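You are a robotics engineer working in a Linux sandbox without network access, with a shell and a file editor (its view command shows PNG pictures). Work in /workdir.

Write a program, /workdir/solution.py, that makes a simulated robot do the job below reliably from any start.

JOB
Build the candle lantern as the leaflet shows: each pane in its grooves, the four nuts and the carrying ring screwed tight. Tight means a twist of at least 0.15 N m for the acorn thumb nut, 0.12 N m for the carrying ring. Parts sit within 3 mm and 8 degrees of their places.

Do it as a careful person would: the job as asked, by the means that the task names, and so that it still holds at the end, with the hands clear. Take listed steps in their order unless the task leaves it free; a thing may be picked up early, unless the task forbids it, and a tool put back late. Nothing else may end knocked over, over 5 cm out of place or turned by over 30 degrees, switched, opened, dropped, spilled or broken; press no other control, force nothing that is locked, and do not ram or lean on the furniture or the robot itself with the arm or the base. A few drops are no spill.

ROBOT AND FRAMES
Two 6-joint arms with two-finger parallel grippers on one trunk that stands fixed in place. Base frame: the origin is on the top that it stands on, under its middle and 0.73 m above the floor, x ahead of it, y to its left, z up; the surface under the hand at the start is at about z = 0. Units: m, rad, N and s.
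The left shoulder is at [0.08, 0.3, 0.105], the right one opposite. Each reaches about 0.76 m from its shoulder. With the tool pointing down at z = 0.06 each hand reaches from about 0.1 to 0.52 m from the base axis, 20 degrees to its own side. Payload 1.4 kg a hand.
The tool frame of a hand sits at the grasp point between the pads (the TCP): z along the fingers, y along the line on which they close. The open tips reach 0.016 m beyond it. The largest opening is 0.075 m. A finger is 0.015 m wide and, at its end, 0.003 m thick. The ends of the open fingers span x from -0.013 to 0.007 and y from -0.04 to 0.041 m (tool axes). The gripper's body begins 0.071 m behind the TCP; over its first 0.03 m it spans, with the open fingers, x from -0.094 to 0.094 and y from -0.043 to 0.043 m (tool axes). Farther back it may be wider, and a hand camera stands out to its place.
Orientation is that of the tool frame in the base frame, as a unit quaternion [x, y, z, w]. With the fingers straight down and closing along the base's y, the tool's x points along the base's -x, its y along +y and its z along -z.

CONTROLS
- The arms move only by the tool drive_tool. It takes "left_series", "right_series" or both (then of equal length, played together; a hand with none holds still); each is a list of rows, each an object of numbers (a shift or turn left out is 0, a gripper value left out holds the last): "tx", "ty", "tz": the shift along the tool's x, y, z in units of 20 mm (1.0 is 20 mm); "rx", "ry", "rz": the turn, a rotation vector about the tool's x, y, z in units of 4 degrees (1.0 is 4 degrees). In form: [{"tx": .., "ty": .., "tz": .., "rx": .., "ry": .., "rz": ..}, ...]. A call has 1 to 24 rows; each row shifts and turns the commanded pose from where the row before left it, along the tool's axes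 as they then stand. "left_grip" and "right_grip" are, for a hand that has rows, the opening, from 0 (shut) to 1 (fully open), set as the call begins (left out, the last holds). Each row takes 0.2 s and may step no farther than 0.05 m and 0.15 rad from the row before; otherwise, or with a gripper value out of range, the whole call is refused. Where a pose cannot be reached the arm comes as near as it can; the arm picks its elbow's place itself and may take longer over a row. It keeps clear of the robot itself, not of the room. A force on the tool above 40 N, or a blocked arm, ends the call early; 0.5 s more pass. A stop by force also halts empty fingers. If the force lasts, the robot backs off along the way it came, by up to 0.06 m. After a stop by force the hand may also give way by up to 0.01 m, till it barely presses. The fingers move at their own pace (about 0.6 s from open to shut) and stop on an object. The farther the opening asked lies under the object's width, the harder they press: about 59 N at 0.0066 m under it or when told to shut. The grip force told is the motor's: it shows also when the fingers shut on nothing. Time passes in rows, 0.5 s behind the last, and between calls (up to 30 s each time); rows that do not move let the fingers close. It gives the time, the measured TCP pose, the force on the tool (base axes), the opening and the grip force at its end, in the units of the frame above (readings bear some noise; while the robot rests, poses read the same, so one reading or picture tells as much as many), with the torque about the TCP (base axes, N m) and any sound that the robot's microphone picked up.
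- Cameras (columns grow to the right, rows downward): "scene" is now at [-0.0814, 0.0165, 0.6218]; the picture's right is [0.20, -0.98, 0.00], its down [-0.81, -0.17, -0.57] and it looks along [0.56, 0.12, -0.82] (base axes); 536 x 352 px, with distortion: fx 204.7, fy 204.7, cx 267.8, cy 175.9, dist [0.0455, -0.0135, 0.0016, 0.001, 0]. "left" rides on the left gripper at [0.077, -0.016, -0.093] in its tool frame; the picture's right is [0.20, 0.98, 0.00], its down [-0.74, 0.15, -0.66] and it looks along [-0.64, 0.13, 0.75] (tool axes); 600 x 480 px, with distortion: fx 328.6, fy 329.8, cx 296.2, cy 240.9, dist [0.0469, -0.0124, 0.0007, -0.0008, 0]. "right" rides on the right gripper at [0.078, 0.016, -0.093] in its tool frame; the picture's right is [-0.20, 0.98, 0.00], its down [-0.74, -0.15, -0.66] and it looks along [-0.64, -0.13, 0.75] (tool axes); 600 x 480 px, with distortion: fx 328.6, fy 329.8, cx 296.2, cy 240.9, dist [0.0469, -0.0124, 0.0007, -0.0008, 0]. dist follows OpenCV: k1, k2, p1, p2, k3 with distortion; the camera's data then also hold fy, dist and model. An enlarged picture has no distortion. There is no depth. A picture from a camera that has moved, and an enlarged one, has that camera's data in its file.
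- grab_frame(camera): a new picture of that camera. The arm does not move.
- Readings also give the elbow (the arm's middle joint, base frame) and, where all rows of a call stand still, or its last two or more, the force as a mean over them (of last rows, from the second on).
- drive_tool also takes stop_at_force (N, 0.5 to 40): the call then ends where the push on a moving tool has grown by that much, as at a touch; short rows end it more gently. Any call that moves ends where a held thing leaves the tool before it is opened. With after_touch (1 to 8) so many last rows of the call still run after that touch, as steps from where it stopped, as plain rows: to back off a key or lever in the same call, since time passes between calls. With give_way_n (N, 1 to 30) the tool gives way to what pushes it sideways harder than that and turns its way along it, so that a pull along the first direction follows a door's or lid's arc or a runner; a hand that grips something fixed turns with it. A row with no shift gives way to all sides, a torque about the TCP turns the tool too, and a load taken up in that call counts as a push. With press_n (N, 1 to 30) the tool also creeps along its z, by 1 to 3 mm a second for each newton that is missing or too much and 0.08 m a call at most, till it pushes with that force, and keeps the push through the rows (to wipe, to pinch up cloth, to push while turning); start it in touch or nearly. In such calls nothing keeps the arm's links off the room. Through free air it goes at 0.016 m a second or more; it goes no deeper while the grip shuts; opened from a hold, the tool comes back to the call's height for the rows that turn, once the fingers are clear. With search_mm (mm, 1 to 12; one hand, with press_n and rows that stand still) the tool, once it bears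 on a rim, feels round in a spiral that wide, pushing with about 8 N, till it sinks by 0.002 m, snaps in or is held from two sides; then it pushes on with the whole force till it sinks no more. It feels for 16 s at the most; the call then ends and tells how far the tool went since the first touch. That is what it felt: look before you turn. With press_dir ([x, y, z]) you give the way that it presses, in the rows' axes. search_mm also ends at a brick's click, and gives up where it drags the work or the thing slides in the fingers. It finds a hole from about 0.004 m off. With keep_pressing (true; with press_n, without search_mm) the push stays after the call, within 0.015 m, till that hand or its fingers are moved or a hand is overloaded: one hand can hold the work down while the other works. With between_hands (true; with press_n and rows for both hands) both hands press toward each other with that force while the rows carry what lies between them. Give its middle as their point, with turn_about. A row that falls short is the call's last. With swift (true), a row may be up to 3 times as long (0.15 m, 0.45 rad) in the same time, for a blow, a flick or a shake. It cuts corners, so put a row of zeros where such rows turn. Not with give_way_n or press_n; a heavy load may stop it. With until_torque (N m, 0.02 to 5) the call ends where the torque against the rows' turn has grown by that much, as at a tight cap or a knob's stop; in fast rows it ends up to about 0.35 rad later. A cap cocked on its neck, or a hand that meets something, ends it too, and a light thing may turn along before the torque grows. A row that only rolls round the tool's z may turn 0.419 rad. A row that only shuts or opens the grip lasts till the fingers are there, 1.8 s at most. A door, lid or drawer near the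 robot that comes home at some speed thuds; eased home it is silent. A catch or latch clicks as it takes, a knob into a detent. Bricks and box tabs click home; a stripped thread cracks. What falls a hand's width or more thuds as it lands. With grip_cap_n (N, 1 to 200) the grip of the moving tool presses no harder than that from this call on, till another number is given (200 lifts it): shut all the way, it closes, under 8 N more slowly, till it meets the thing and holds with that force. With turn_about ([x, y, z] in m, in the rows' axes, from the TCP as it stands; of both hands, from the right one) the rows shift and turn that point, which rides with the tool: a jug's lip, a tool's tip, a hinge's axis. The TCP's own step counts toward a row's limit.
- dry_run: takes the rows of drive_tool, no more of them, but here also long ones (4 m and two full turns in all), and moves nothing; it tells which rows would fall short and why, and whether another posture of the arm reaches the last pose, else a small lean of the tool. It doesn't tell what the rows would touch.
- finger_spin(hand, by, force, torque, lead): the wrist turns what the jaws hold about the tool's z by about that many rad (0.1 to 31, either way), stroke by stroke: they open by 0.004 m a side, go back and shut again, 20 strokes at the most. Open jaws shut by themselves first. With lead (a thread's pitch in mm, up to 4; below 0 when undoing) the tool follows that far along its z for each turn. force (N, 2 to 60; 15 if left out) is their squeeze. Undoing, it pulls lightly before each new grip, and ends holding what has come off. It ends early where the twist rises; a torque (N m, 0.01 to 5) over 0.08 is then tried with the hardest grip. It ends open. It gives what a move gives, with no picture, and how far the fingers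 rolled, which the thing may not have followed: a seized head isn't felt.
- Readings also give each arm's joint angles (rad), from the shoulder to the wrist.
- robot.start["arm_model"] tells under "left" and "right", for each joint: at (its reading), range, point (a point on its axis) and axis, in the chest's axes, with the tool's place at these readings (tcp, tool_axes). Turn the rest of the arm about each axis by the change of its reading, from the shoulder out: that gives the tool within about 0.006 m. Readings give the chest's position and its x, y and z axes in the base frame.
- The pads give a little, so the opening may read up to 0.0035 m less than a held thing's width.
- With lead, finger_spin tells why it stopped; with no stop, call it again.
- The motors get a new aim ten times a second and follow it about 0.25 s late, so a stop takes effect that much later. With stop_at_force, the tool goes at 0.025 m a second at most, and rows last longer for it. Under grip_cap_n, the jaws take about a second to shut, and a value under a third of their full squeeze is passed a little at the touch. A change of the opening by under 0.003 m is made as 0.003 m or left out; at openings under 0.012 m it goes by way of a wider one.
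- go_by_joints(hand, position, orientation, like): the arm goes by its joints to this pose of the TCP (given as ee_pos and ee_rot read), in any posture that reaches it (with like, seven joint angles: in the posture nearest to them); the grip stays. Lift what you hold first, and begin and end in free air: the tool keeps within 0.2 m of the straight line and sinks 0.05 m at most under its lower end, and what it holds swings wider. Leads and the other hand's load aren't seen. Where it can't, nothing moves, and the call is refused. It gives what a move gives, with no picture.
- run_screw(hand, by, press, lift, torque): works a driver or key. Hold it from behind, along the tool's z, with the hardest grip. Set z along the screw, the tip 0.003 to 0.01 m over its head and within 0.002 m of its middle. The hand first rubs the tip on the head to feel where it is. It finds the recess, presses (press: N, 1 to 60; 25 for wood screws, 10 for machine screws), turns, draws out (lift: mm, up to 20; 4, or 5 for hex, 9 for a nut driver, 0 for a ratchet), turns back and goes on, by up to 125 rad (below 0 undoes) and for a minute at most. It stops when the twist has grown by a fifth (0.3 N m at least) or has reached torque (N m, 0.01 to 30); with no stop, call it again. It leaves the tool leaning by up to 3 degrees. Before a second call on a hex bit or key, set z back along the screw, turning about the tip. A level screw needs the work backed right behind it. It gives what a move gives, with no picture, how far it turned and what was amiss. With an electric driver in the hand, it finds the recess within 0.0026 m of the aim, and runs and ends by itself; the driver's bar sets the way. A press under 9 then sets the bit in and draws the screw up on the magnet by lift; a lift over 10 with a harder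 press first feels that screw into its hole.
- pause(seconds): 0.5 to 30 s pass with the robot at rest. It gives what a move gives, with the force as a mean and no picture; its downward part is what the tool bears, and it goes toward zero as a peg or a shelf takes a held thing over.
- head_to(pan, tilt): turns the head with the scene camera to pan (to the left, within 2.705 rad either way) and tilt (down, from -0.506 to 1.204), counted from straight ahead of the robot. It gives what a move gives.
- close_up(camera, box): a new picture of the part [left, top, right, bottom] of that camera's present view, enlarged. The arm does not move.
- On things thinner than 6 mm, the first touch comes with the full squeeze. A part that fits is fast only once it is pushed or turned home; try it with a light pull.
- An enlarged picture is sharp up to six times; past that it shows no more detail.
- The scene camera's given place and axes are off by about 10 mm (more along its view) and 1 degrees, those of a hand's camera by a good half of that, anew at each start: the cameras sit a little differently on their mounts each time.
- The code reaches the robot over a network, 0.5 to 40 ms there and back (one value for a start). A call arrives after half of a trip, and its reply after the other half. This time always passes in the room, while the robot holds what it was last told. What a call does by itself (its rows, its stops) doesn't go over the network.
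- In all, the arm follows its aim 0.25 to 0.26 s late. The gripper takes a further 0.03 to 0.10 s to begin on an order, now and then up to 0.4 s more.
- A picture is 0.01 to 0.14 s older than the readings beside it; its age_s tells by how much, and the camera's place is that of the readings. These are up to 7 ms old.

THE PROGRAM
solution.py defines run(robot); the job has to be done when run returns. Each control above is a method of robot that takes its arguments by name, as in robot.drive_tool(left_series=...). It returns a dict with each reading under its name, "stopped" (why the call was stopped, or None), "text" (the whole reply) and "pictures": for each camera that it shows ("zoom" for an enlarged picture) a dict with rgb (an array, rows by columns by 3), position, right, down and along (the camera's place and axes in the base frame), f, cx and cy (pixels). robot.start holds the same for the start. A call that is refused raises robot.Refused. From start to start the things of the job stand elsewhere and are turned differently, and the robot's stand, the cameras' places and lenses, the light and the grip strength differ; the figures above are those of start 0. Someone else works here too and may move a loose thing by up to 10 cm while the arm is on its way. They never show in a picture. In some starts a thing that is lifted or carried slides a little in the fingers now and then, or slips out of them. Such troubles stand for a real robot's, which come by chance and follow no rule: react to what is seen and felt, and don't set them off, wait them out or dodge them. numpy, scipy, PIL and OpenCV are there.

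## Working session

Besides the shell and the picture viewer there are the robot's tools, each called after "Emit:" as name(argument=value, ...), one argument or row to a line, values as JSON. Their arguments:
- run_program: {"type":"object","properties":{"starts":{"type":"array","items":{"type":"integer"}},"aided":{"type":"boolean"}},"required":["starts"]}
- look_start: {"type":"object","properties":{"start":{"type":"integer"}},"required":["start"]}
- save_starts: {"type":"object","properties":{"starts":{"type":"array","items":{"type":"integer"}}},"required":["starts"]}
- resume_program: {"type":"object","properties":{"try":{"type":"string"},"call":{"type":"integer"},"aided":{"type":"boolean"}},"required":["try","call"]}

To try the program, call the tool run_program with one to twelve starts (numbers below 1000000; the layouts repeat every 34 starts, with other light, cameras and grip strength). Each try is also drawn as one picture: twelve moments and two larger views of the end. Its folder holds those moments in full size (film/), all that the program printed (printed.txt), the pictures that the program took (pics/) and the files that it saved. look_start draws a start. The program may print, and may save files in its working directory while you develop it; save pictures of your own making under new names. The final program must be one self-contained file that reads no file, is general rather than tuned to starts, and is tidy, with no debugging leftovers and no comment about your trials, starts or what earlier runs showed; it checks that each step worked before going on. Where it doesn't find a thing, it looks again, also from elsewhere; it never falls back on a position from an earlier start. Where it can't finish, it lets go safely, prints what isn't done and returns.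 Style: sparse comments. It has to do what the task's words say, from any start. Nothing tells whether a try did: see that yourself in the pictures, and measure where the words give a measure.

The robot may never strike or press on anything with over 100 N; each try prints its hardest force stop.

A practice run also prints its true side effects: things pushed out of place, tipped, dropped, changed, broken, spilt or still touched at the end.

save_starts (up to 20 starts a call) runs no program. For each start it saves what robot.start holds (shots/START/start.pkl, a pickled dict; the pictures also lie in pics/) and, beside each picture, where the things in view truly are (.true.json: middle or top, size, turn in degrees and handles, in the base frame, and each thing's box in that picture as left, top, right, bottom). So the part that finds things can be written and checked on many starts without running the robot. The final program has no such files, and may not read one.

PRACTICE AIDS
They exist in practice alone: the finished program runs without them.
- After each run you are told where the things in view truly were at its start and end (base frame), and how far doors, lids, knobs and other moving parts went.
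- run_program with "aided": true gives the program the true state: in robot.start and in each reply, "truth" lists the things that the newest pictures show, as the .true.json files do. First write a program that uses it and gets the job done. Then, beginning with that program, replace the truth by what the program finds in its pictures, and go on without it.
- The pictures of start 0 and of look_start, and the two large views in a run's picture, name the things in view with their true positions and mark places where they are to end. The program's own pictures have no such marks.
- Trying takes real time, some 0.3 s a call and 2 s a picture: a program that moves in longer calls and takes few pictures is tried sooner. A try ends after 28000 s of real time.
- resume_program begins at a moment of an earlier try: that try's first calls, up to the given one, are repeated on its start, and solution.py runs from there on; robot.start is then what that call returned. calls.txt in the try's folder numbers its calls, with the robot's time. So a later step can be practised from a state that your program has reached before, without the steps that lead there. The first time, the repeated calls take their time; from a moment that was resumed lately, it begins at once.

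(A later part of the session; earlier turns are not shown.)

Emit:
run_program(
  starts=[35,36,37,40,42,43,45,46,48,49,51,53],
)

```text
start 35: the program ran to its end; ended at 3016 s after 1653 calls; force stops 0; side effects: none; picture: runs/043_start35/film.png
truly, at the start (base frame, m): lantern base middle [0.298, 0.041, 0.079], turned -86.0 degrees; candle socket middle [0.222, -0.115, 0.018], turned -46.0 degrees; wax candle middle [0.244, 0.173, 0.032], turned -178.0 degrees; grooved corner post middle [0.298, 0.248, 0.01], turned -73.0 degrees; amber pane middle [0.319, -0.286, 0.067], turned -86.0 degrees; grooved corner post middle [0.342, 0.315, 0.01], turned -92.0 degrees; amber pane middle [0.361, -0.283, 0.067], turned -86.0 degrees; grooved corner post middle [0.307, 0.363, 0.01], turned -94.0 degrees; amber pane middle [0.397, -0.281, 0.067], turned -86.0 degrees; grooved corner post middle [0.398, 0.422, 0.01], turned -107.0 degrees; amber pane middle [0.439, -0.278, 0.067], turned -86.0 degrees; lantern roof middle [0.464, 0.191, 0.037], turned -96.0 degrees; acorn thumb nut middle [0.068, -0.085, 0.015], turned -36.0 degrees; acorn thumb nut middle [0.358, -0.099, 0.015], turned -114.0 degrees; acorn thumb nut middle [0.1, 0.069, 0.015], turned -8.0 degrees; acorn thumb nut middle [0.29, -0.152, 0.015], turned -69.0 degrees
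truly, at the end (base frame, m): lantern base middle [0.298, 0.04, 0.079], turned -86.0 degrees; grooved corner post middle [0.346, 0.096, 0.081], turned -175.0 degrees; amber pane middle [0.295, 0.093, 0.08], turned 4.0 degrees; grooved corner post middle [0.242, 0.089, 0.081], turned 4.0 degrees; amber pane middle [0.246, 0.037, 0.08], turned -86.0 degrees; grooved corner post middle [0.25, -0.016, 0.081], turned 94.0 degrees; lantern roof middle [0.298, 0.039, 0.179], turned -176.0 degrees; acorn thumb nut middle [0.354, -0.008, 0.16], turned -127.0 degrees; acorn thumb nut middle [0.25, -0.015, 0.16], turned -60.0 degrees; acorn thumb nut middle [0.346, 0.096, 0.16], turned -103.0 degrees; acorn thumb nut middle [0.242, 0.088, 0.16], turned -106.0 degrees; carrying ring middle [0.298, 0.039, 0.234], turned -101.0 degrees
TROUBLE the socket is not where it was 65
TROUBLE the nut was let go on purpose 892
TROUBLE the nut is not where it was 907
TROUBLE the nut does not go in 1059
TROUBLE the nut is not where it was 1258
TROUBLE the nut is not where it was 1272
FINISHED 1653

start 36: the program ran to its end; ended at 1001 s after 632 calls; force stops 0; side effects: none; picture: runs/043_start36/film.png
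truly, at the start (base frame, m): lantern base middle [0.304, 0.036, 0.079], turned -83.0 degrees; candle socket middle [0.467, 0.204, 0.018], turned -10.0 degrees; wax candle middle [0.269, -0.094, 0.032], turned -137.0 degrees; grooved corner post middle [0.307, 0.221, 0.01], turned -122.0 degrees; amber pane middle [0.258, -0.304, 0.067], turned -93.0 degrees; grooved corner post middle [0.444, 0.286, 0.01], turned -67.0 degrees; amber pane middle [0.309, -0.309, 0.067], turned -93.0 degrees; grooved corner post middle [0.252, 0.299, 0.01], turned -93.0 degrees; amber pane middle [0.342, -0.308, 0.067], turned -93.0 degrees; amber pane middle [0.384, -0.311, 0.067], turned -93.0 degrees; lantern roof middle [0.465, 0.05, 0.037], turned -90.0 degrees; acorn thumb nut middle [0.127, 0.054, 0.015], turned -122.0 degrees; acorn thumb nut middle [0.193, 0.065, 0.015], turned 106.0 degrees; acorn thumb nut middle [0.382, -0.168, 0.015], turned -32.0 degrees; acorn thumb nut middle [0.099, -0.144, 0.015], turned 85.0 degrees; carrying ring middle [0.439, -0.051, 0.029], turned 7.0 degrees
truly, at the end (base frame, m): lantern base middle [0.3, 0.042, 0.079], turned -77.0 degrees; candle socket middle [0.3, 0.042, 0.036], turned -1.0 degrees; wax candle middle [0.3, 0.042, 0.07], turned -100.0 degrees; grooved corner post middle [0.262, 0.261, 0.01], turned 23.0 degrees; amber pane middle [0.258, -0.304, 0.067], turned -93.0 degrees; grooved corner post middle [0.363, 0.003, 0.081], turned -165.0 degrees; amber pane middle [0.309, -0.309, 0.067], turned -93.0 degrees; grooved corner post middle [0.237, 0.081, 0.081], turned -77.0 degrees; amber pane middle [0.342, -0.308, 0.067], turned -93.0 degrees; grooved corner post middle [0.261, -0.021, 0.081], turned 14.0 degrees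; amber pane middle [0.384, -0.311, 0.067], turned -93.0 degrees; lantern roof middle [0.465, 0.05, 0.037], turned -90.0 degrees; acorn thumb nut middle [0.127, 0.054, 0.015], turned -122.0 degrees; acorn thumb nut middle [0.193, 0.065, 0.015], turned 106.0 degrees; acorn thumb nut middle [0.382, -0.168, 0.015], turned -32.0 degrees; acorn thumb nut middle [0.099, -0.144, 0.015], turned 85.0 degrees
TROUBLE the socket is not where it was 66
TROUBLE the candle was let go on purpose 114
TROUBLE the post does not go home 465
TROUBLE the post does not go home 509
TROUBLE the post does not go home 541
TROUBLE the post was missed by the fingers 573
TROUBLE the post is not where it was 585
TROUBLE the post is not where it was 597
TROUBLE the post is not where it was 610
TROUBLE the post was missed by the fingers 631
Stopped: the post was missed by the fingers. Not done: 1 x post, 4 x pane, 1 x roof, 4 x nut, 1 x ring

start 37: the program ran to its end; ended at 2912 s after 1465 calls; force stops 0; side effects: none; picture: runs/043_start37/film.png
truly, at the start (base frame, m): lantern base middle [0.268, -0.115, 0.079], turned 101.0 degrees; candle socket middle [0.211, 0.083, 0.018], turned -75.0 degrees; wax candle middle [0.526, 0.093, 0.032], turned -158.0 degrees; grooved corner post middle [0.427, 0.089, 0.01], turned -114.0 degrees; amber pane middle [0.361, -0.38, 0.067], turned -89.0 degrees; grooved corner post middle [0.273, 0.212, 0.01], turned -100.0 degrees; amber pane middle [0.408, -0.379, 0.067], turned -89.0 degrees; grooved corner post middle [0.42, 0.209, 0.01], turned -111.0 degrees; amber pane middle [0.445, -0.378, 0.067], turned -89.0 degrees; grooved corner post middle [0.464, 0.27, 0.01], turned -94.0 degrees; amber pane middle [0.487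, -0.377, 0.067], turned -89.0 degrees; lantern roof middle [0.477, -0.042, 0.037], turned 177.0 degrees; acorn thumb nut middle [0.491, -0.205, 0.015], turned -61.0 degrees; acorn thumb nut middle [0.322, -0.486, 0.015], turned -166.0 degrees; acorn thumb nut middle [0.274, -0.255, 0.015], turned -172.0 degrees; acorn thumb nut middle [0.135, -0.159, 0.015], turned -147.0 degrees
truly, at the end (base frame, m): lantern base middle [0.282, -0.093, 0.079], turned 105.0 degrees; grooved corner post middle [0.245, -0.157, 0.081], turned 107.0 degrees; grooved corner post middle [0.218, -0.056, 0.081], turned -74.0 degrees; amber pane middle [0.232, -0.107, 0.08], turned -76.0 degrees; grooved corner post middle [0.32, -0.03, 0.081], turned -168.0 degrees; amber pane middle [0.269, -0.042, 0.08], turned 15.0 degrees; lantern roof middle [0.282, -0.093, 0.179], turned -165.0 degrees; acorn thumb nut middle [0.245, -0.157, 0.16], turned -29.0 degrees; acorn thumb nut middle [0.219, -0.056, 0.16], turned -166.0 degrees; acorn thumb nut middle [0.346, -0.13, 0.16], turned -160.0 degrees; acorn thumb nut middle [0.319, -0.03, 0.16], turned 142.0 degrees; carrying ring middle [0.282, -0.093, 0.234], turned -49.0 degrees
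TROUBLE the socket was let go on purpose 94
TROUBLE the socket slipped out of the fingers 114
TROUBLE the post was let go on purpose 320
TROUBLE the nut does not go tight 856
TROUBLE the nut was let go on purpose 1118
TROUBLE the ring slipped out of the fingers 1288
FINISHED 1465

start 40: the program ran to its end; ended at 2236 s after 1155 calls; force stops 0; side effects: none; picture: runs/043_start40/film.png
truly, at the start (base frame, m): lantern base middle [0.28, -0.115, 0.079], turned 129.0 degrees; candle socket middle [0.232, 0.043, 0.018], turned 79.0 degrees; wax candle middle [0.107, 0.062, 0.032], turned -61.0 degrees; grooved corner post middle [0.413, 0.135, 0.01], turned -69.0 degrees; amber pane middle [0.258, -0.397, 0.067], turned -82.0 degrees; grooved corner post middle [0.296, 0.203, 0.01], turned -98.0 degrees; amber pane middle [0.305, -0.39, 0.067], turned -82.0 degrees; grooved corner post middle [0.276, 0.27, 0.01], turned -91.0 degrees; amber pane middle [0.341, -0.384, 0.067], turned -82.0 degrees; grooved corner post middle [0.356, 0.331, 0.01], turned -80.0 degrees; amber pane middle [0.383, -0.378, 0.067], turned -82.0 degrees; lantern roof middle [0.476, -0.038, 0.037], turned -89.0 degrees; acorn thumb nut middle [0.25, -0.278, 0.015], turned -25.0 degrees; acorn thumb nut middle [0.472, -0.185, 0.015], turned 23.0 degrees; acorn thumb nut middle [0.308, 0.108, 0.015], turned -170.0 degrees; acorn thumb nut middle [0.515, -0.291, 0.015], turned 21.0 degrees
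truly, at the end (base frame, m): lantern base middle [0.28, -0.115, 0.079], turned 128.0 degrees; grooved corner post middle [0.207, -0.106, 0.081], turned 37.0 degrees; grooved corner post middle [0.289, -0.041, 0.081], turned -52.0 degrees; amber pane middle [0.24, -0.148, 0.08], turned -52.0 degrees; grooved corner post middle [0.271, -0.189, 0.081], turned 128.0 degrees; amber pane middle [0.248, -0.073, 0.08], turned 38.0 degrees; lantern roof middle [0.28, -0.115, 0.18], turned -52.0 degrees; acorn thumb nut middle [0.271, -0.188, 0.16], turned -59.0 degrees; acorn thumb nut middle [0.207, -0.106, 0.16], turned 127.0 degrees; acorn thumb nut middle [0.289, -0.042, 0.16], turned -117.0 degrees; acorn thumb nut middle [0.534, -0.325, 0.011], turned 30.0 degrees; carrying ring middle [0.28, -0.115, 0.234], turned -19.0 degrees
TROUBLE the post is not where it was 300
TROUBLE the nut was let go on purpose 955
TROUBLE no arm can bring the nut to its place 968
TROUBLE no arm can bring the nut to its place 979
TROUBLE no arm can bring the nut to its place 990
TROUBLE no arm can bring the nut to its place 1002
TROUBLE no arm can bring the nut to its place 1013
TROUBLE no arm can bring the nut to its place 1024
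TROUBLE no arm can bring the nut to its place 1036
Stopped: no arm can bring the nut to its place. Not done: 1 x nut, 1 x ring
FINISHED 1155

start 42: the program ran to its end; ended at 2478 s after 1317 calls; force stops 0; side effects: none; picture: runs/043_start42/film.png
truly, at the start (base frame, m): lantern base middle [0.283, -0.075, 0.079], turned -113.0 degrees; candle socket middle [0.352, 0.112, 0.018], turned 21.0 degrees; wax candle middle [0.214, 0.063, 0.032], turned -76.0 degrees; grooved corner post middle [0.225, 0.136, 0.01], turned -96.0 degrees; amber pane middle [0.241, -0.381, 0.067], turned -81.0 degrees; grooved corner post middle [0.462, 0.213, 0.01], turned -67.0 degrees; amber pane middle [0.288, -0.373, 0.067], turned -81.0 degrees; grooved corner post middle [0.293, 0.21, 0.01], turned -99.0 degrees; amber pane middle [0.324, -0.368, 0.067], turned -81.0 degrees; grooved corner post middle [0.385, 0.32, 0.01], turned -120.0 degrees; amber pane middle [0.366, -0.361, 0.067], turned -81.0 degrees; lantern roof middle [0.48, 0.085, 0.037], turned -78.0 degrees; acorn thumb nut middle [0.45, -0.064, 0.015], turned 61.0 degrees; acorn thumb nut middle [0.44, -0.134, 0.015], turned 153.0 degrees; acorn thumb nut middle [0.092, 0.031, 0.015], turned -53.0 degrees; acorn thumb nut middle [0.358, -0.214, 0.015], turned -115.0 degrees
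truly, at the end (base frame, m): lantern base middle [0.282, -0.075, 0.079], turned -112.0 degrees; amber pane middle [0.235, -0.055, 0.08], turned 67.0 degrees; grooved corner post middle [0.214, -0.104, 0.081], turned -22.0 degrees; grooved corner post middle [0.254, -0.007, 0.081], turned -23.0 degrees; lantern roof middle [0.283, -0.075, 0.18], turned -23.0 degrees; acorn thumb nut middle [0.31, -0.143, 0.16], turned 52.0 degrees; acorn thumb nut middle [0.214, -0.103, 0.16], turned -131.0 degrees; acorn thumb nut middle [0.254, -0.007, 0.16], turned 1.0 degrees; carrying ring middle [0.283, -0.075, 0.234], turned -4.0 degrees
TROUBLE the candle was let go on purpose 100
TROUBLE the pane was let go on purpose 468
TROUBLE the nut is not where it was 925
TROUBLE the nut was let go on purpose 948
TROUBLE no arm can bring the nut to its place 1105
TROUBLE no arm can bring the nut to its place 1117
TROUBLE no arm can bring the nut to its place 1130
TROUBLE no arm can bring the nut to its place 1142
TROUBLE no arm can bring the nut to its place 1154
TROUBLE no arm can bring the nut to its place 1166
TROUBLE no arm can bring the nut to its place 1178
TROUBLE no arm can bring the nut to its place 1190
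Stopped: no arm can bring the nut to its place. Not done: 1 x nut, 1 x ring
FINISHED 1317

start 43: the program ran to its end; ended at 3033 s after 1497 calls; force stops 0; side effects: none; picture: runs/043_start43/film.png
truly, at the start (base frame, m): lantern base middle [0.301, -0.086, 0.079], turned -101.0 degrees; candle socket middle [0.135, 0.183, 0.018], turned 169.0 degrees; wax candle middle [0.433, -0.277, 0.032], turned -37.0 degrees; grooved corner post middle [0.264, 0.046, 0.01], turned -110.0 degrees; amber pane middle [0.263, -0.411, 0.067], turned -83.0 degrees; grooved corner post middle [0.424, 0.172, 0.01], turned -90.0 degrees; amber pane middle [0.31, -0.405, 0.067], turned -83.0 degrees; grooved corner post middle [0.394, 0.247, 0.01], turned -76.0 degrees; amber pane middle [0.346, -0.4, 0.067], turned -83.0 degrees; grooved corner post middle [0.29, 0.352, 0.01], turned -84.0 degrees; amber pane middle [0.388, -0.395, 0.067], turned -83.0 degrees; lantern roof middle [0.469, -0.074, 0.037], turned -95.0 degrees; acorn thumb nut middle [0.478, -0.338, 0.015], turned 136.0 degrees; acorn thumb nut middle [0.191, -0.016, 0.015], turned -70.0 degrees; acorn thumb nut middle [0.283, -0.21, 0.015], turned 22.0 degrees; acorn thumb nut middle [0.439, -0.219, 0.015], turned 24.0 degrees
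truly, at the end (base frame, m): lantern base middle [0.304, -0.078, 0.079], turned -105.0 degrees; grooved corner post middle [0.368, -0.041, 0.081], turned -106.0 degrees; amber pane middle [0.254, -0.064, 0.08], turned 75.0 degrees; grooved corner post middle [0.24, -0.116, 0.081], turned -13.0 degrees; grooved corner post middle [0.267, -0.014, 0.081], turned -14.0 degrees; amber pane middle [0.318, -0.027, 0.08], turned -15.0 degrees; lantern roof middle [0.304, -0.079, 0.18], turned -105.0 degrees; acorn thumb nut middle [0.24, -0.115, 0.16], turned -169.0 degrees; acorn thumb nut middle [0.267, -0.015, 0.16], turned -148.0 degrees; acorn thumb nut middle [0.341, -0.142, 0.16], turned 12.0 degrees; acorn thumb nut middle [0.367, -0.041, 0.16], turned 61.0 degrees; carrying ring middle [0.304, -0.079, 0.234], turned 21.0 degrees
TROUBLE the nut was let go on purpose 74
TROUBLE the socket was let go on purpose 117
TROUBLE the pane was let go on purpose 590
TROUBLE the ring is not in its seat 1329
TROUBLE no ring is to be seen 1365
TROUBLE no ring is to be seen 1402
TROUBLE no ring is to be seen 1436
TROUBLE no arm can bring the ring to its place 1457
TROUBLE no arm can bring the ring to its place 1471
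TROUBLE no arm can bring the ring to its place 1483
TROUBLE no arm can bring the ring to its place 1495
Stopped: no arm can bring the ring to its place. Not done: 1 x ring
FINISHED 1497

start 45: the program ran to its end; ended at 2768 s after 1440 calls; force stops 0; side effects: none; picture: runs/043_start45/film.png
truly, at the start (base frame, m): lantern base middle [0.392, -0.148, 0.079], turned 5.0 degrees; candle socket middle [0.29, 0.012, 0.018], turned 174.0 degrees; wax candle middle [0.176, 0.03, 0.032], turned -136.0 degrees; grooved corner post middle [0.428, 0.154, 0.01], turned -106.0 degrees; amber pane middle [0.166, -0.448, 0.067], turned -59.0 degrees; grooved corner post middle [0.247, 0.19, 0.01], turned -101.0 degrees; grooved corner post middle [0.361, 0.243, 0.01], turned -90.0 degrees; grooved corner post middle [0.429, 0.313, 0.01], turned -126.0 degrees; amber pane middle [0.274, -0.383, 0.067], turned -59.0 degrees; lantern roof middle [0.47, 0.022, 0.037], turned -9.0 degrees; acorn thumb nut middle [0.461, -0.387, 0.015], turned -39.0 degrees; acorn thumb nut middle [0.165, -0.197, 0.015], turned -52.0 degrees; acorn thumb nut middle [0.44, -0.295, 0.015], turned -114.0 degrees; acorn thumb nut middle [0.536, -0.298, 0.015], turned 80.0 degrees; carrying ring middle [0.238, -0.252, 0.029], turned -167.0 degrees; pane rack middle [0.223, -0.414, 0.015], turned -59.0 degrees
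truly, at the end (base frame, m): lantern base middle [0.347, -0.098, 0.079], turned 19.0 degrees; grooved corner post middle [0.28, -0.066, 0.081], turned 22.0 degrees; amber pane middle [0.331, -0.048, 0.08], turned 19.0 degrees; grooved corner post middle [0.315, -0.164, 0.081], turned 111.0 degrees; amber pane middle [0.298, -0.115, 0.08], turned 109.0 degrees; grooved corner post middle [0.379, -0.032, 0.081], turned -71.0 degrees; lantern roof middle [0.348, -0.098, 0.179], turned 19.0 degrees; acorn thumb nut middle [0.413, -0.13, 0.16], turned 18.0 degrees; acorn thumb nut middle [0.28, -0.066, 0.16], turned -77.0 degrees; acorn thumb nut middle [0.315, -0.164, 0.16], turned -151.0 degrees; acorn thumb nut middle [0.379, -0.032, 0.16], turned -177.0 degrees; carrying ring middle [0.348, -0.098, 0.234], turned -112.0 degrees
TROUBLE the roof slipped out of the fingers 77
TROUBLE the roof slipped out of the fingers 97
TROUBLE the post slipped out of the fingers 292
TROUBLE the post was let go on purpose 319
TROUBLE the post slipped out of the fingers 394
TROUBLE the nut does not go tight 939
FINISHED 1440

start 46: the program ran to its end; ended at 2454 s after 1247 calls; force stops 0; side effects: none; picture: runs/043_start46/film.png
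truly, at the start (base frame, m): lantern base middle [0.31, -0.062, 0.079], turned -80.0 degrees; candle socket middle [0.086, -0.093, 0.018], turned -92.0 degrees; wax candle middle [0.397, 0.241, 0.032], turned 65.0 degrees; grooved corner post middle [0.288, 0.16, 0.01], turned -84.0 degrees; amber pane middle [0.207, -0.4, 0.067], turned -91.0 degrees; grooved corner post middle [0.276, 0.095, 0.01], turned -101.0 degrees; amber pane middle [0.254, -0.401, 0.067], turned -91.0 degrees; grooved corner post middle [0.294, 0.241, 0.01], turned -101.0 degrees; amber pane middle [0.291, -0.401, 0.067], turned -91.0 degrees; grooved corner post middle [0.261, 0.298, 0.01], turned -98.0 degrees; amber pane middle [0.333, -0.402, 0.067], turned -91.0 degrees; lantern roof middle [0.469, -0.024, 0.037], turned -91.0 degrees; acorn thumb nut middle [0.455, -0.181, 0.015], turned 112.0 degrees; acorn thumb nut middle [0.257, -0.184, 0.015], turned -167.0 degrees; acorn thumb nut middle [0.434, -0.37, 0.015], turned -63.0 degrees; acorn thumb nut middle [0.212, -0.192, 0.015], turned 146.0 degrees
truly, at the end (base frame, m): lantern base middle [0.31, -0.061, 0.079], turned -79.0 degrees; grooved corner post middle [0.351, 0.0, 0.081], turned -78.0 degrees; amber pane middle [0.258, -0.07, 0.08], turned 101.0 degrees; grooved corner post middle [0.268, -0.123, 0.081], turned 101.0 degrees; grooved corner post middle [0.249, -0.02, 0.081], turned -82.0 degrees; lantern roof middle [0.31, -0.062, 0.179], turned -79.0 degrees; acorn thumb nut middle [0.37, -0.102, 0.16], turned 61.0 degrees; acorn thumb nut middle [0.351, 0.0, 0.16], turned 176.0 degrees; acorn thumb nut middle [0.268, -0.122, 0.16], turned 57.0 degrees; acorn thumb nut middle [0.249, -0.02, 0.16], turned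 131.0 degrees; carrying ring middle [0.31, -0.062, 0.234], turned 71.0 degrees
TROUBLE the socket was let go on purpose 74
TROUBLE the nut was let go on purpose 160
TROUBLE the roof has turned in the fingers 617
FINISHED 1247

start 48: the program ran to its end; ended at 2925 s after 1451 calls; force stops 0; side effects: none; picture: runs/043_start48/film.png
truly, at the start (base frame, m): lantern base middle [0.157, 0.059, 0.079], turned 175.0 degrees; candle socket middle [0.397, 0.154, 0.018], turned -73.0 degrees; wax candle middle [0.096, 0.173, 0.032], turned 48.0 degrees; grooved corner post middle [0.227, 0.157, 0.01], turned -89.0 degrees; amber pane middle [0.227, -0.388, 0.067], turned -77.0 degrees; grooved corner post middle [0.302, 0.268, 0.01], turned -92.0 degrees; amber pane middle [0.273, -0.378, 0.067], turned -77.0 degrees; grooved corner post middle [0.294, 0.316, 0.01], turned -88.0 degrees; amber pane middle [0.309, -0.37, 0.067], turned -77.0 degrees; grooved corner post middle [0.17, 0.398, 0.01], turned -126.0 degrees; amber pane middle [0.35, -0.361, 0.067], turned -77.0 degrees; lantern roof middle [0.326, -0.007, 0.037], turned 94.0 degrees; acorn thumb nut middle [0.444, -0.022, 0.015], turned -113.0 degrees; acorn thumb nut middle [0.219, -0.045, 0.015], turned -49.0 degrees; acorn thumb nut middle [0.346, -0.224, 0.015], turned 134.0 degrees; acorn thumb nut middle [0.134, -0.192, 0.015], turned -136.0 degrees
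truly, at the end (base frame, m): lantern base middle [0.187, 0.038, 0.079], turned 140.0 degrees; grooved corner post middle [0.114, 0.031, 0.081], turned 50.0 degrees; amber pane middle [0.153, -0.003, 0.08], turned -40.0 degrees; grooved corner post middle [0.194, -0.036, 0.081], turned 140.0 degrees; grooved corner post middle [0.181, 0.111, 0.081], turned -39.0 degrees; amber pane middle [0.148, 0.071, 0.08], turned 50.0 degrees; lantern roof middle [0.187, 0.039, 0.179], turned -40.0 degrees; acorn thumb nut middle [0.181, 0.111, 0.16], turned -177.0 degrees; acorn thumb nut middle [0.194, -0.036, 0.16], turned -92.0 degrees; acorn thumb nut middle [0.261, 0.044, 0.16], turned -109.0 degrees; acorn thumb nut middle [0.114, 0.031, 0.16], turned -140.0 degrees; carrying ring middle [0.187, 0.039, 0.234], turned -166.0 degrees
TROUBLE the nut was let go on purpose 92
TROUBLE the candle was let go on purpose 196
TROUBLE the post slipped out of the fingers 356
TROUBLE the post slipped out of the fingers 377
TROUBLE the post slipped out of the fingers 440
TROUBLE the left arm falls short 572
TROUBLE the left arm falls short 574
TROUBLE the left arm falls short 575
TROUBLE the left arm falls short 584
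TROUBLE the pane was let go on purpose 653
FINISHED 1451

start 49: the program ran to its end; ended at 2857 s after 1543 calls; force stops 0; side effects: none; picture: runs/043_start49/film.png
truly, at the start (base frame, m): lantern base middle [0.175, 0.083, 0.079], turned -61.0 degrees; candle socket middle [0.36, -0.229, 0.018], turned -143.0 degrees; wax candle middle [0.265, -0.204, 0.032], turned 172.0 degrees; grooved corner post middle [0.419, 0.035, 0.01], turned -65.0 degrees; amber pane middle [0.204, -0.408, 0.067], turned -116.0 degrees; grooved corner post middle [0.452, 0.161, 0.01], turned -93.0 degrees; amber pane middle [0.246, -0.428, 0.067], turned -116.0 degrees; grooved corner post middle [0.375, 0.217, 0.01], turned -98.0 degrees; amber pane middle [0.279, -0.444, 0.067], turned -116.0 degrees; grooved corner post middle [0.296, 0.31, 0.01], turned -119.0 degrees; amber pane middle [0.317, -0.462, 0.067], turned -116.0 degrees; lantern roof middle [0.435, -0.09, 0.037], turned -95.0 degrees; acorn thumb nut middle [0.45, -0.246, 0.015], turned -167.0 degrees; acorn thumb nut middle [0.265, -0.121, 0.015], turned 137.0 degrees; acorn thumb nut middle [0.384, -0.31, 0.015], turned -135.0 degrees; acorn thumb nut middle [0.34, -0.561, 0.015], turned -86.0 degrees
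truly, at the end (base frame, m): lantern base middle [0.234, 0.065, 0.079], turned -70.0 degrees; grooved corner post middle [0.266, 0.132, 0.081], turned -70.0 degrees; amber pane middle [0.185, 0.046, 0.08], turned -70.0 degrees; grooved corner post middle [0.167, 0.096, 0.081], turned -70.0 degrees; grooved corner post middle [0.202, -0.002, 0.081], turned 110.0 degrees; amber pane middle [0.216, 0.114, 0.08], turned 20.0 degrees; lantern roof middle [0.233, 0.063, 0.179], turned -70.0 degrees; acorn thumb nut middle [0.168, 0.096, 0.16], turned -98.0 degrees; acorn thumb nut middle [0.265, 0.131, 0.16], turned 91.0 degrees; acorn thumb nut middle [0.203, -0.002, 0.16], turned -19.0 degrees; acorn thumb nut middle [0.301, 0.033, 0.16], turned 54.0 degrees; carrying ring middle [0.233, 0.063, 0.234], turned 134.0 degrees
TROUBLE the pane does not go in 682
TROUBLE the nut slipped out of the fingers 1092
FINISHED 1543

start 51: the program ran to its end; ended at 1359 s after 643 calls; force stops 0; side effects: ln post2 is still touched; picture: runs/043_start51/film.png
truly, at the start (base frame, m): lantern base middle [0.144, -0.077, 0.079], turned -86.0 degrees; candle socket middle [0.14, -0.212, 0.018], turned -85.0 degrees; wax candle middle [0.336, -0.361, 0.032], turned -150.0 degrees; grooved corner post middle [0.305, 0.053, 0.01], turned -88.0 degrees; amber pane middle [0.385, -0.481, 0.067], turned -95.0 degrees; grooved corner post middle [0.466, 0.051, 0.01], turned -86.0 degrees; amber pane middle [0.432, -0.486, 0.067], turned -95.0 degrees; grooved corner post middle [0.424, 0.13, 0.01], turned -95.0 degrees; amber pane middle [0.468, -0.489, 0.067], turned -95.0 degrees; grooved corner post middle [0.285, 0.251, 0.01], turned -87.0 degrees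; amber pane middle [0.51, -0.493, 0.067], turned -95.0 degrees; lantern roof middle [0.349, -0.145, 0.037], turned -90.0 degrees; acorn thumb nut middle [0.276, -0.347, 0.015], turned 70.0 degrees; acorn thumb nut middle [0.152, -0.565, 0.015], turned 59.0 degrees; acorn thumb nut middle [0.445, -0.052, 0.015], turned 171.0 degrees; acorn thumb nut middle [0.552, -0.319, 0.015], turned -179.0 degrees
truly, at the end (base frame, m): lantern base middle [0.225, -0.03, 0.079], turned -143.0 degrees; candle socket middle [0.14, -0.212, 0.018], turned -85.0 degrees; wax candle middle [0.242, 0.003, 0.036], turned -111.0 degrees; grooved corner post middle [0.464, 0.311, 0.01], turned 2.0 degrees; amber pane middle [0.385, -0.481, 0.067], turned -95.0 degrees; grooved corner post middle [0.466, 0.051, 0.01], turned -86.0 degrees; amber pane middle [0.432, -0.486, 0.067], turned -95.0 degrees; grooved corner post middle [0.393, -0.046, 0.26], turned -28.0 degrees; amber pane middle [0.468, -0.489, 0.067], turned -95.0 degrees; grooved corner post middle [0.287, 0.22, 0.01], turned -12.0 degrees; amber pane middle [0.51, -0.493, 0.067], turned -95.0 degrees; lantern roof middle [0.318, 0.398, 0.037], turned -22.0 degrees; acorn thumb nut middle [0.276, -0.347, 0.015], turned 70.0 degrees; acorn thumb nut middle [0.152, -0.565, 0.015], turned 59.0 degrees; acorn thumb nut middle [0.445, -0.052, 0.015], turned 171.0 degrees; acorn thumb nut middle [0.552, -0.319, 0.015], turned -179.0 degrees
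TROUBLE the socket is not where it was 83
TROUBLE the socket is not where it was 96
TROUBLE the socket is not where it was 135
TROUBLE the socket was missed by the fingers 157
TROUBLE the socket was missed by the fingers 180
TROUBLE the socket is not where it was 198
TROUBLE the socket was missed by the fingers 222
TROUBLE the socket is not where it was 239
TROUBLE the socket was missed by the fingers 262
TROUBLE the socket is not where it was 278
Stopped: the socket is not where it was. Not done: 1 x socket, 1 x candle, 4 x post, 4 x pane, 1 x roof, 4 x nut, 1 x ring
TROUBLE the candle is not where it was 282
TROUBLE the candle is not in its seat 345
TROUBLE the candle is not where it was 365
TROUBLE the candle is not where it was 384
TROUBLE no candle is to be seen 421
TROUBLE no arm can bring the candle to its place 442
TROUBLE no arm can bring the candle to its place 456
TROUBLE no arm can bring the candle to its place 468
Stopped: no arm can bring the candle to its place. Not done: 1 x socket, 1 x candle, 4 x post, 4 x pane, 1 x roof, 4 x nut, 1 x ring
TROUBLE the post is not where it was 498
TROUBLE the right arm was stopped in row 8 (right hand): the arm was blocked (upper arm on something outside); the commanded pose is now the measured one 499
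TROUBLE the post was missed by the fingers 521
TROUBLE the post was missed by the fingers 541
TROUBLE the post is not where it was 570
TROUBLE the post is not where it was 588
TROUBLE the post is not where it was 628
TROUBLE the post is not where it was 643
un
    try: f(Spy(robot))
  File "solution.py", line 2689, in run
    while len(b.finished(name)) < COUNTS[name]: b.persist(b.advance, name)
  File "solution.py", line 2521, in persist
    log("TROUBLE", trouble, trouble=trouble)
  File "solution.py", line 2594, in log
    if BAD[0] < 0: say(*a); raise SystemError('too many')
SystemError: too many

start 53: the program ran to its end; ended at 2427 s after 1251 calls; force stops 0; side effects: none; picture: runs/043_start53/film.png
truly, at the start (base frame, m): lantern base middle [0.291, -0.089, 0.079], turned 80.0 degrees; candle socket middle [0.499, 0.185, 0.018], turned 179.0 degrees; wax candle middle [0.356, 0.181, 0.032], turned 73.0 degrees; grooved corner post middle [0.253, 0.105, 0.01], turned -85.0 degrees; grooved corner post middle [0.233, 0.194, 0.01], turned -70.0 degrees; amber pane middle [0.295, -0.426, 0.067], turned -75.0 degrees; grooved corner post middle [0.339, 0.266, 0.01], turned -84.0 degrees; amber pane middle [0.33, -0.416, 0.067], turned -75.0 degrees; grooved corner post middle [0.263, 0.345, 0.01], turned -76.0 degrees; amber pane middle [0.371, -0.405, 0.067], turned -75.0 degrees; lantern roof middle [0.468, -0.12, 0.037], turned -101.0 degrees; acorn thumb nut middle [0.246, -0.232, 0.015], turned -4.0 degrees; acorn thumb nut middle [0.444, -0.259, 0.015], turned -135.0 degrees; acorn thumb nut middle [0.186, -0.318, 0.015], turned -20.0 degrees; acorn thumb nut middle [0.333, -0.23, 0.015], turned -124.0 degrees; carrying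 ring middle [0.123, -0.014, 0.029], turned 100.0 degrees
truly, at the end (base frame, m): lantern base middle [0.29, -0.09, 0.079], turned 81.0 degrees; candle socket middle [0.29, -0.091, 0.036], turned 110.0 degrees; wax candle middle [0.29, -0.091, 0.07], turned 0.0 degrees; grooved corner post middle [0.247, -0.03, 0.081], turned -9.0 degrees; amber pane middle [0.238, -0.082, 0.08], turned 81.0 degrees; amber pane middle [0.299, -0.038, 0.08], turned -9.0 degrees; amber pane middle [0.281, -0.142, 0.08], turned -9.0 degrees; grooved corner post middle [0.23, -0.134, 0.081], turned -9.0 degrees; amber pane middle [0.342, -0.099, 0.08], turned 80.0 degrees; lantern roof middle [0.291, -0.09, 0.179], turned 171.0 degrees; acorn thumb nut middle [0.247, -0.031, 0.16], turned 77.0 degrees; acorn thumb nut middle [0.23, -0.133, 0.16], turned -25.0 degrees; acorn thumb nut middle [0.333, -0.15, 0.16], turned -48.0 degrees; acorn thumb nut middle [0.35, -0.048, 0.16], turned -82.0 degrees; carrying ring middle [0.291, -0.09, 0.234], turned 155.0 degrees
TROUBLE the pane was let go on purpose 357
TROUBLE the roof is not where it was 540
TROUBLE the nut was let go on purpose 612
FINISHED 1251
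```

```bash
cd /workdir; ls; wc -l src/*.py dev/*.py; ls runs | tail -20
```

```text
__pycache__
a1.py
a2.py
a3.py
a4.py
bak
build.sh
dev
k2.py
kin.py
lib.py
pics
runs
shots
solution.py
src
start0
tools
v0.py
x0.py
   152 src/10_geom.py
   248 src/20_shapes.py
   299 src/30_vision.py
    38 src/35_kin.py
   281 src/40_arm.py
   212 src/50_detect.py
   296 src/60_bench.py
    70 src/65_scout.py
   371 src/70_handle.py
   171 src/75_fit.py
   105 src/77_screw.py
   148 src/78_site.py
   155 src/80_job.py
     4 dev/b1.py
    23 dev/b2.py
    23 dev/b3.py
    31 dev/c1.py
    33 dev/c2.py
    33 dev/c3.py
    18 dev/c4.py
     7 dev/c5.py
    35 dev/c6.py
    26 dev/d0.py
    21 dev/d1.py
    13 dev/d2.py
     8 dev/d3.py
    36 dev/e1.py
    17 dev/e2.py
    17 dev/e3.py
    10 dev/f1.py
    35 dev/f2.py
    91 dev/fake.py
    20 dev/g1.py
    36 dev/g2.py
     6 dev/g3.py
    11 dev/h1.py
     9 dev/h2.py
    12 dev/h3.py
    22 dev/inject.py
  2441 dev/keep_040.py
    22 dev/lay.py
    77 dev/log.py
    23 dev/p1.py
    39 dev/p2.py
    10 dev/p3.py
    19 dev/p4.py
    17 dev/p5.py
    22 dev/p6.py
    33 dev/p7.py
    15 dev/p8.py
    17 dev/p9.py
    18 dev/r1.py
     6 dev/r2.py
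     8 dev/r3.py
     6 dev/r4.py
    32 dev/r5.py
    14 dev/s1.py
    15 dev/s2.py
    36 dev/s3.py
    15 dev/s4.py
    10 dev/s5.py
    24 dev/t1.py
    18 dev/t2.py
    51 dev/util.py
    13 dev/v1.py
    14 dev/v2.py
    13 dev/v3.py
    40 dev/x1.py
    17 dev/x2.py
    19 dev/x3.py
  6247 total
041_start5
041_start9
042_start10
042_start14
042_start2
042_start3
042_start5
042_start9
043_start35
043_start36
043_start37
043_start40
043_start42
043_start43
043_start45
043_start46
043_start48
043_start49
043_start51
043_start53
```

```bash
cd /workdir; cat src/80_job.py
```

```text
# ------------------------------------------------------------------ the job

class Builder(Arranger):
    def __init__(self, robot):
        super().__init__(robot)
        self.tight = []

    @property
    def troubles(self):
        return Trouble, ValueError, self.robot.Refused

    def held(self):
        return [arm.load for arm in self.arms if arm.load]

    def find_grooves(self, post):
        """Looks at two faces of a lying post and turns its frame so that the grooves lie on +x and +y."""
        view = self.locate(self.peer(centre(post), post.pose[:3, Z]), post, 4)
        eye = unit(apply(inv(post.pose), view.frame.pose[:3, 3]) - post.shape.core)
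        across, along = np.meshgrid(np.linspace(-0.008, 0.008, 33), np.linspace(0.02, 0.105, 30))
        face = np.stack([POST_HALF + 0 * across, across, along], -1)
        grooved = np.zeros(4)
        for k, T in enumerate(FOUR_WAYS):
            if T[:3, X] @ eye > 0.3:
                shade = np.log(np.median(view.sample(view.project(apply(post.pose @ T, face)))[..., 0], 0))
                steps = abs(shade[3:] - shade[:-3])
                grooved[k] = np.clip(np.log(steps[7:-7].max() / 0.25), -1, 1)
                log("groove", k, T[:3, X] @ eye, T[:3, X] @ post.pose[2, :3], steps[7:-7].max(), np.r_[steps[:5], steps[-5:]].max())
        if np.count_nonzero(grooved) < 2:
            raise Trouble("the grooves of a post cannot be seen")
        post.T = post.T @ FOUR_WAYS[np.argmax(grooved + np.roll(grooved, -1) - np.roll(grooved, -2) - np.roll(grooved, -3))]
        post.shape = SHAPES["grooved post"]
        log("grooves", grooved)

    def next_part(self, name):
        parts = self.held() or self.loose(name) or self.search(name)
        part = max(parts, key=lambda part: max(c.ease.max() for c in self.beginnings(part)) + 0.3 * self.rng.random()
                   + (part.parent is None))
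        if part.shape is SHAPES["post"]:
            self.find_grooves(part)
        return part

    def build_in(self, name):
        part, step = self.next_part(name), STEPS[name]
        arm, seat = self.fetch(part, self.open_seats(name), step.top, step.turns)
        self.watching = False
        deep = step.top - step.entry > 0.05
        if name == "pane":
            seat = self.enter_grooves(arm, seat, step.entry, step.limit)
        else:
            if deep:
                self.line_up(arm, above(seat, step.top), 2, 0.001, 0.004)
            self.enter(arm, seat, step.entry, step.limit, step.depths)
        if name in TURNING:
            self.start_thread(arm, seat)
        else:
            self.put_home(arm, seat)
        if deep:
            self.rise(arm, step.top - HOVER)

    def lift_clear(self):
        """Raises each hand that is at work on the table or in the lantern."""
        for arm in self.arms:
            if arm.squeeze > 2 and not arm.load:
                arm.grip(arm.gap + 0.01)
            points = cloud_of(arm.fingers + [arm.load] * bool(arm.load))
            lowest = points[:, Z].min()
            room = min([lowest] + [cdist(points, cloud_of([f])).min() for f in self.things if f not in self.held()])
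            if room < 0.018 and lowest < ROD_TOP + 0.02:
                self.rise(arm, ROD_TOP + 0.02 - lowest, 0.25)

    def check_seat(self, part):
        """Takes it that a lost part has dropped, and looks whether it sits in a seat if it was over one."""
        part.put(above(part.pose, -cloud_of([part])[:, Z].min()))
        seats = self.open_seats(part.name)
        off = to_twist(inv(self.base.pose @ seats) @ part.pose)
        k = norm(off * (1, 1, 0, 0.02, 0.02, 0.02)).argmin()
        if norm(off[k, :2]) < 0.02:
            part.parent, part.T = self.base, seats[k]
            self.peer(apply(part.pose, part.shape.corners.max(0) * [0, 0, 1]))
            with contextlib.suppress(Lost):
                if not self.sits(part, seats[k]):
                    part.attach(None)

    def recover(self, trouble, afresh):
        """Gets the hands clear and looks at everything anew; to begin afresh, it first sets down what it holds."""
        self.lift_clear()
        if isinstance(trouble, Lost) and trouble.part in self.loose(trouble.part.name) and trouble.part is not self.base:
            self.check_seat(trouble.part)
        for part in self.held() * afresh:
            self.relocate(part)
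            self.lost[part.name] = part
        self.survey()

    def persist(self, action, *arguments):
        """Tries an action several times, in varied ways and with a new look at everything after each trouble."""
        last = None
        for attempt in range(8):
            self.variety = 0.5 * bool(attempt)
            try:
                if last:
                    self.recover(last, attempt % 3 == 0)
                action(*arguments)
                log("done", action.__name__, done=self)
                return
            except self.troubles as trouble:
                log("TROUBLE", trouble, trouble=trouble)
                last = trouble
                if isinstance(trouble, Lost):
                    self.lost[trouble.part.name] = trouble.part
        raise last

    def finished(self, name):
        return [f for f in self.seated(name) if name not in TURNING or f in self.tight]

    def advance(self, name):
        """Builds in one more part of this kind, or tightens one."""
        slack_parts = [f for f in self.seated(name) if f not in self.finished(name)]
        if slack_parts:
            self.tighten(slack_parts[0])
            self.tight.append(slack_parts[0])
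        elif len(self.seated(name)) < COUNTS[name]:
            self.build_in(name)

    def prepare(self):
        self.clear_the_view()
        self.persist(self.calibrate)

    def build(self):
        if not self.seated("socket"):
            self.persist(self.place_base)
        for name in STEPS:
            if name == "post" and not self.seated(name):
                self.persist(self.make_room, self.base.T[None])
            while len(self.finished(name)) < COUNTS[name]:
                self.persist(self.advance, name)
        for arm in self.arms:
            self.persist(self.park, arm)

    def give_up(self, trouble):
        """Sets down what the hands hold, takes them away and tells what is not done."""
        for action in [self.lift_clear] + [functools.partial(self.relocate, part) for part in self.held()] + [
                functools.partial(self.park, arm) for arm in self.arms]:
            with contextlib.suppress(*self.troubles):
                action()
        left = {name: COUNTS[name] - len(self.finished(name)) for name in STEPS}
        print(f"Stopped: {trouble}. Not done:", ", ".join(f"{count} x {name}" for name, count in left.items() if count))


def run(robot):
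    builder = Builder(robot)
    try:
        builder.prepare()
        builder.build()
    except builder.troubles as trouble:
        builder.give_up(trouble)
```

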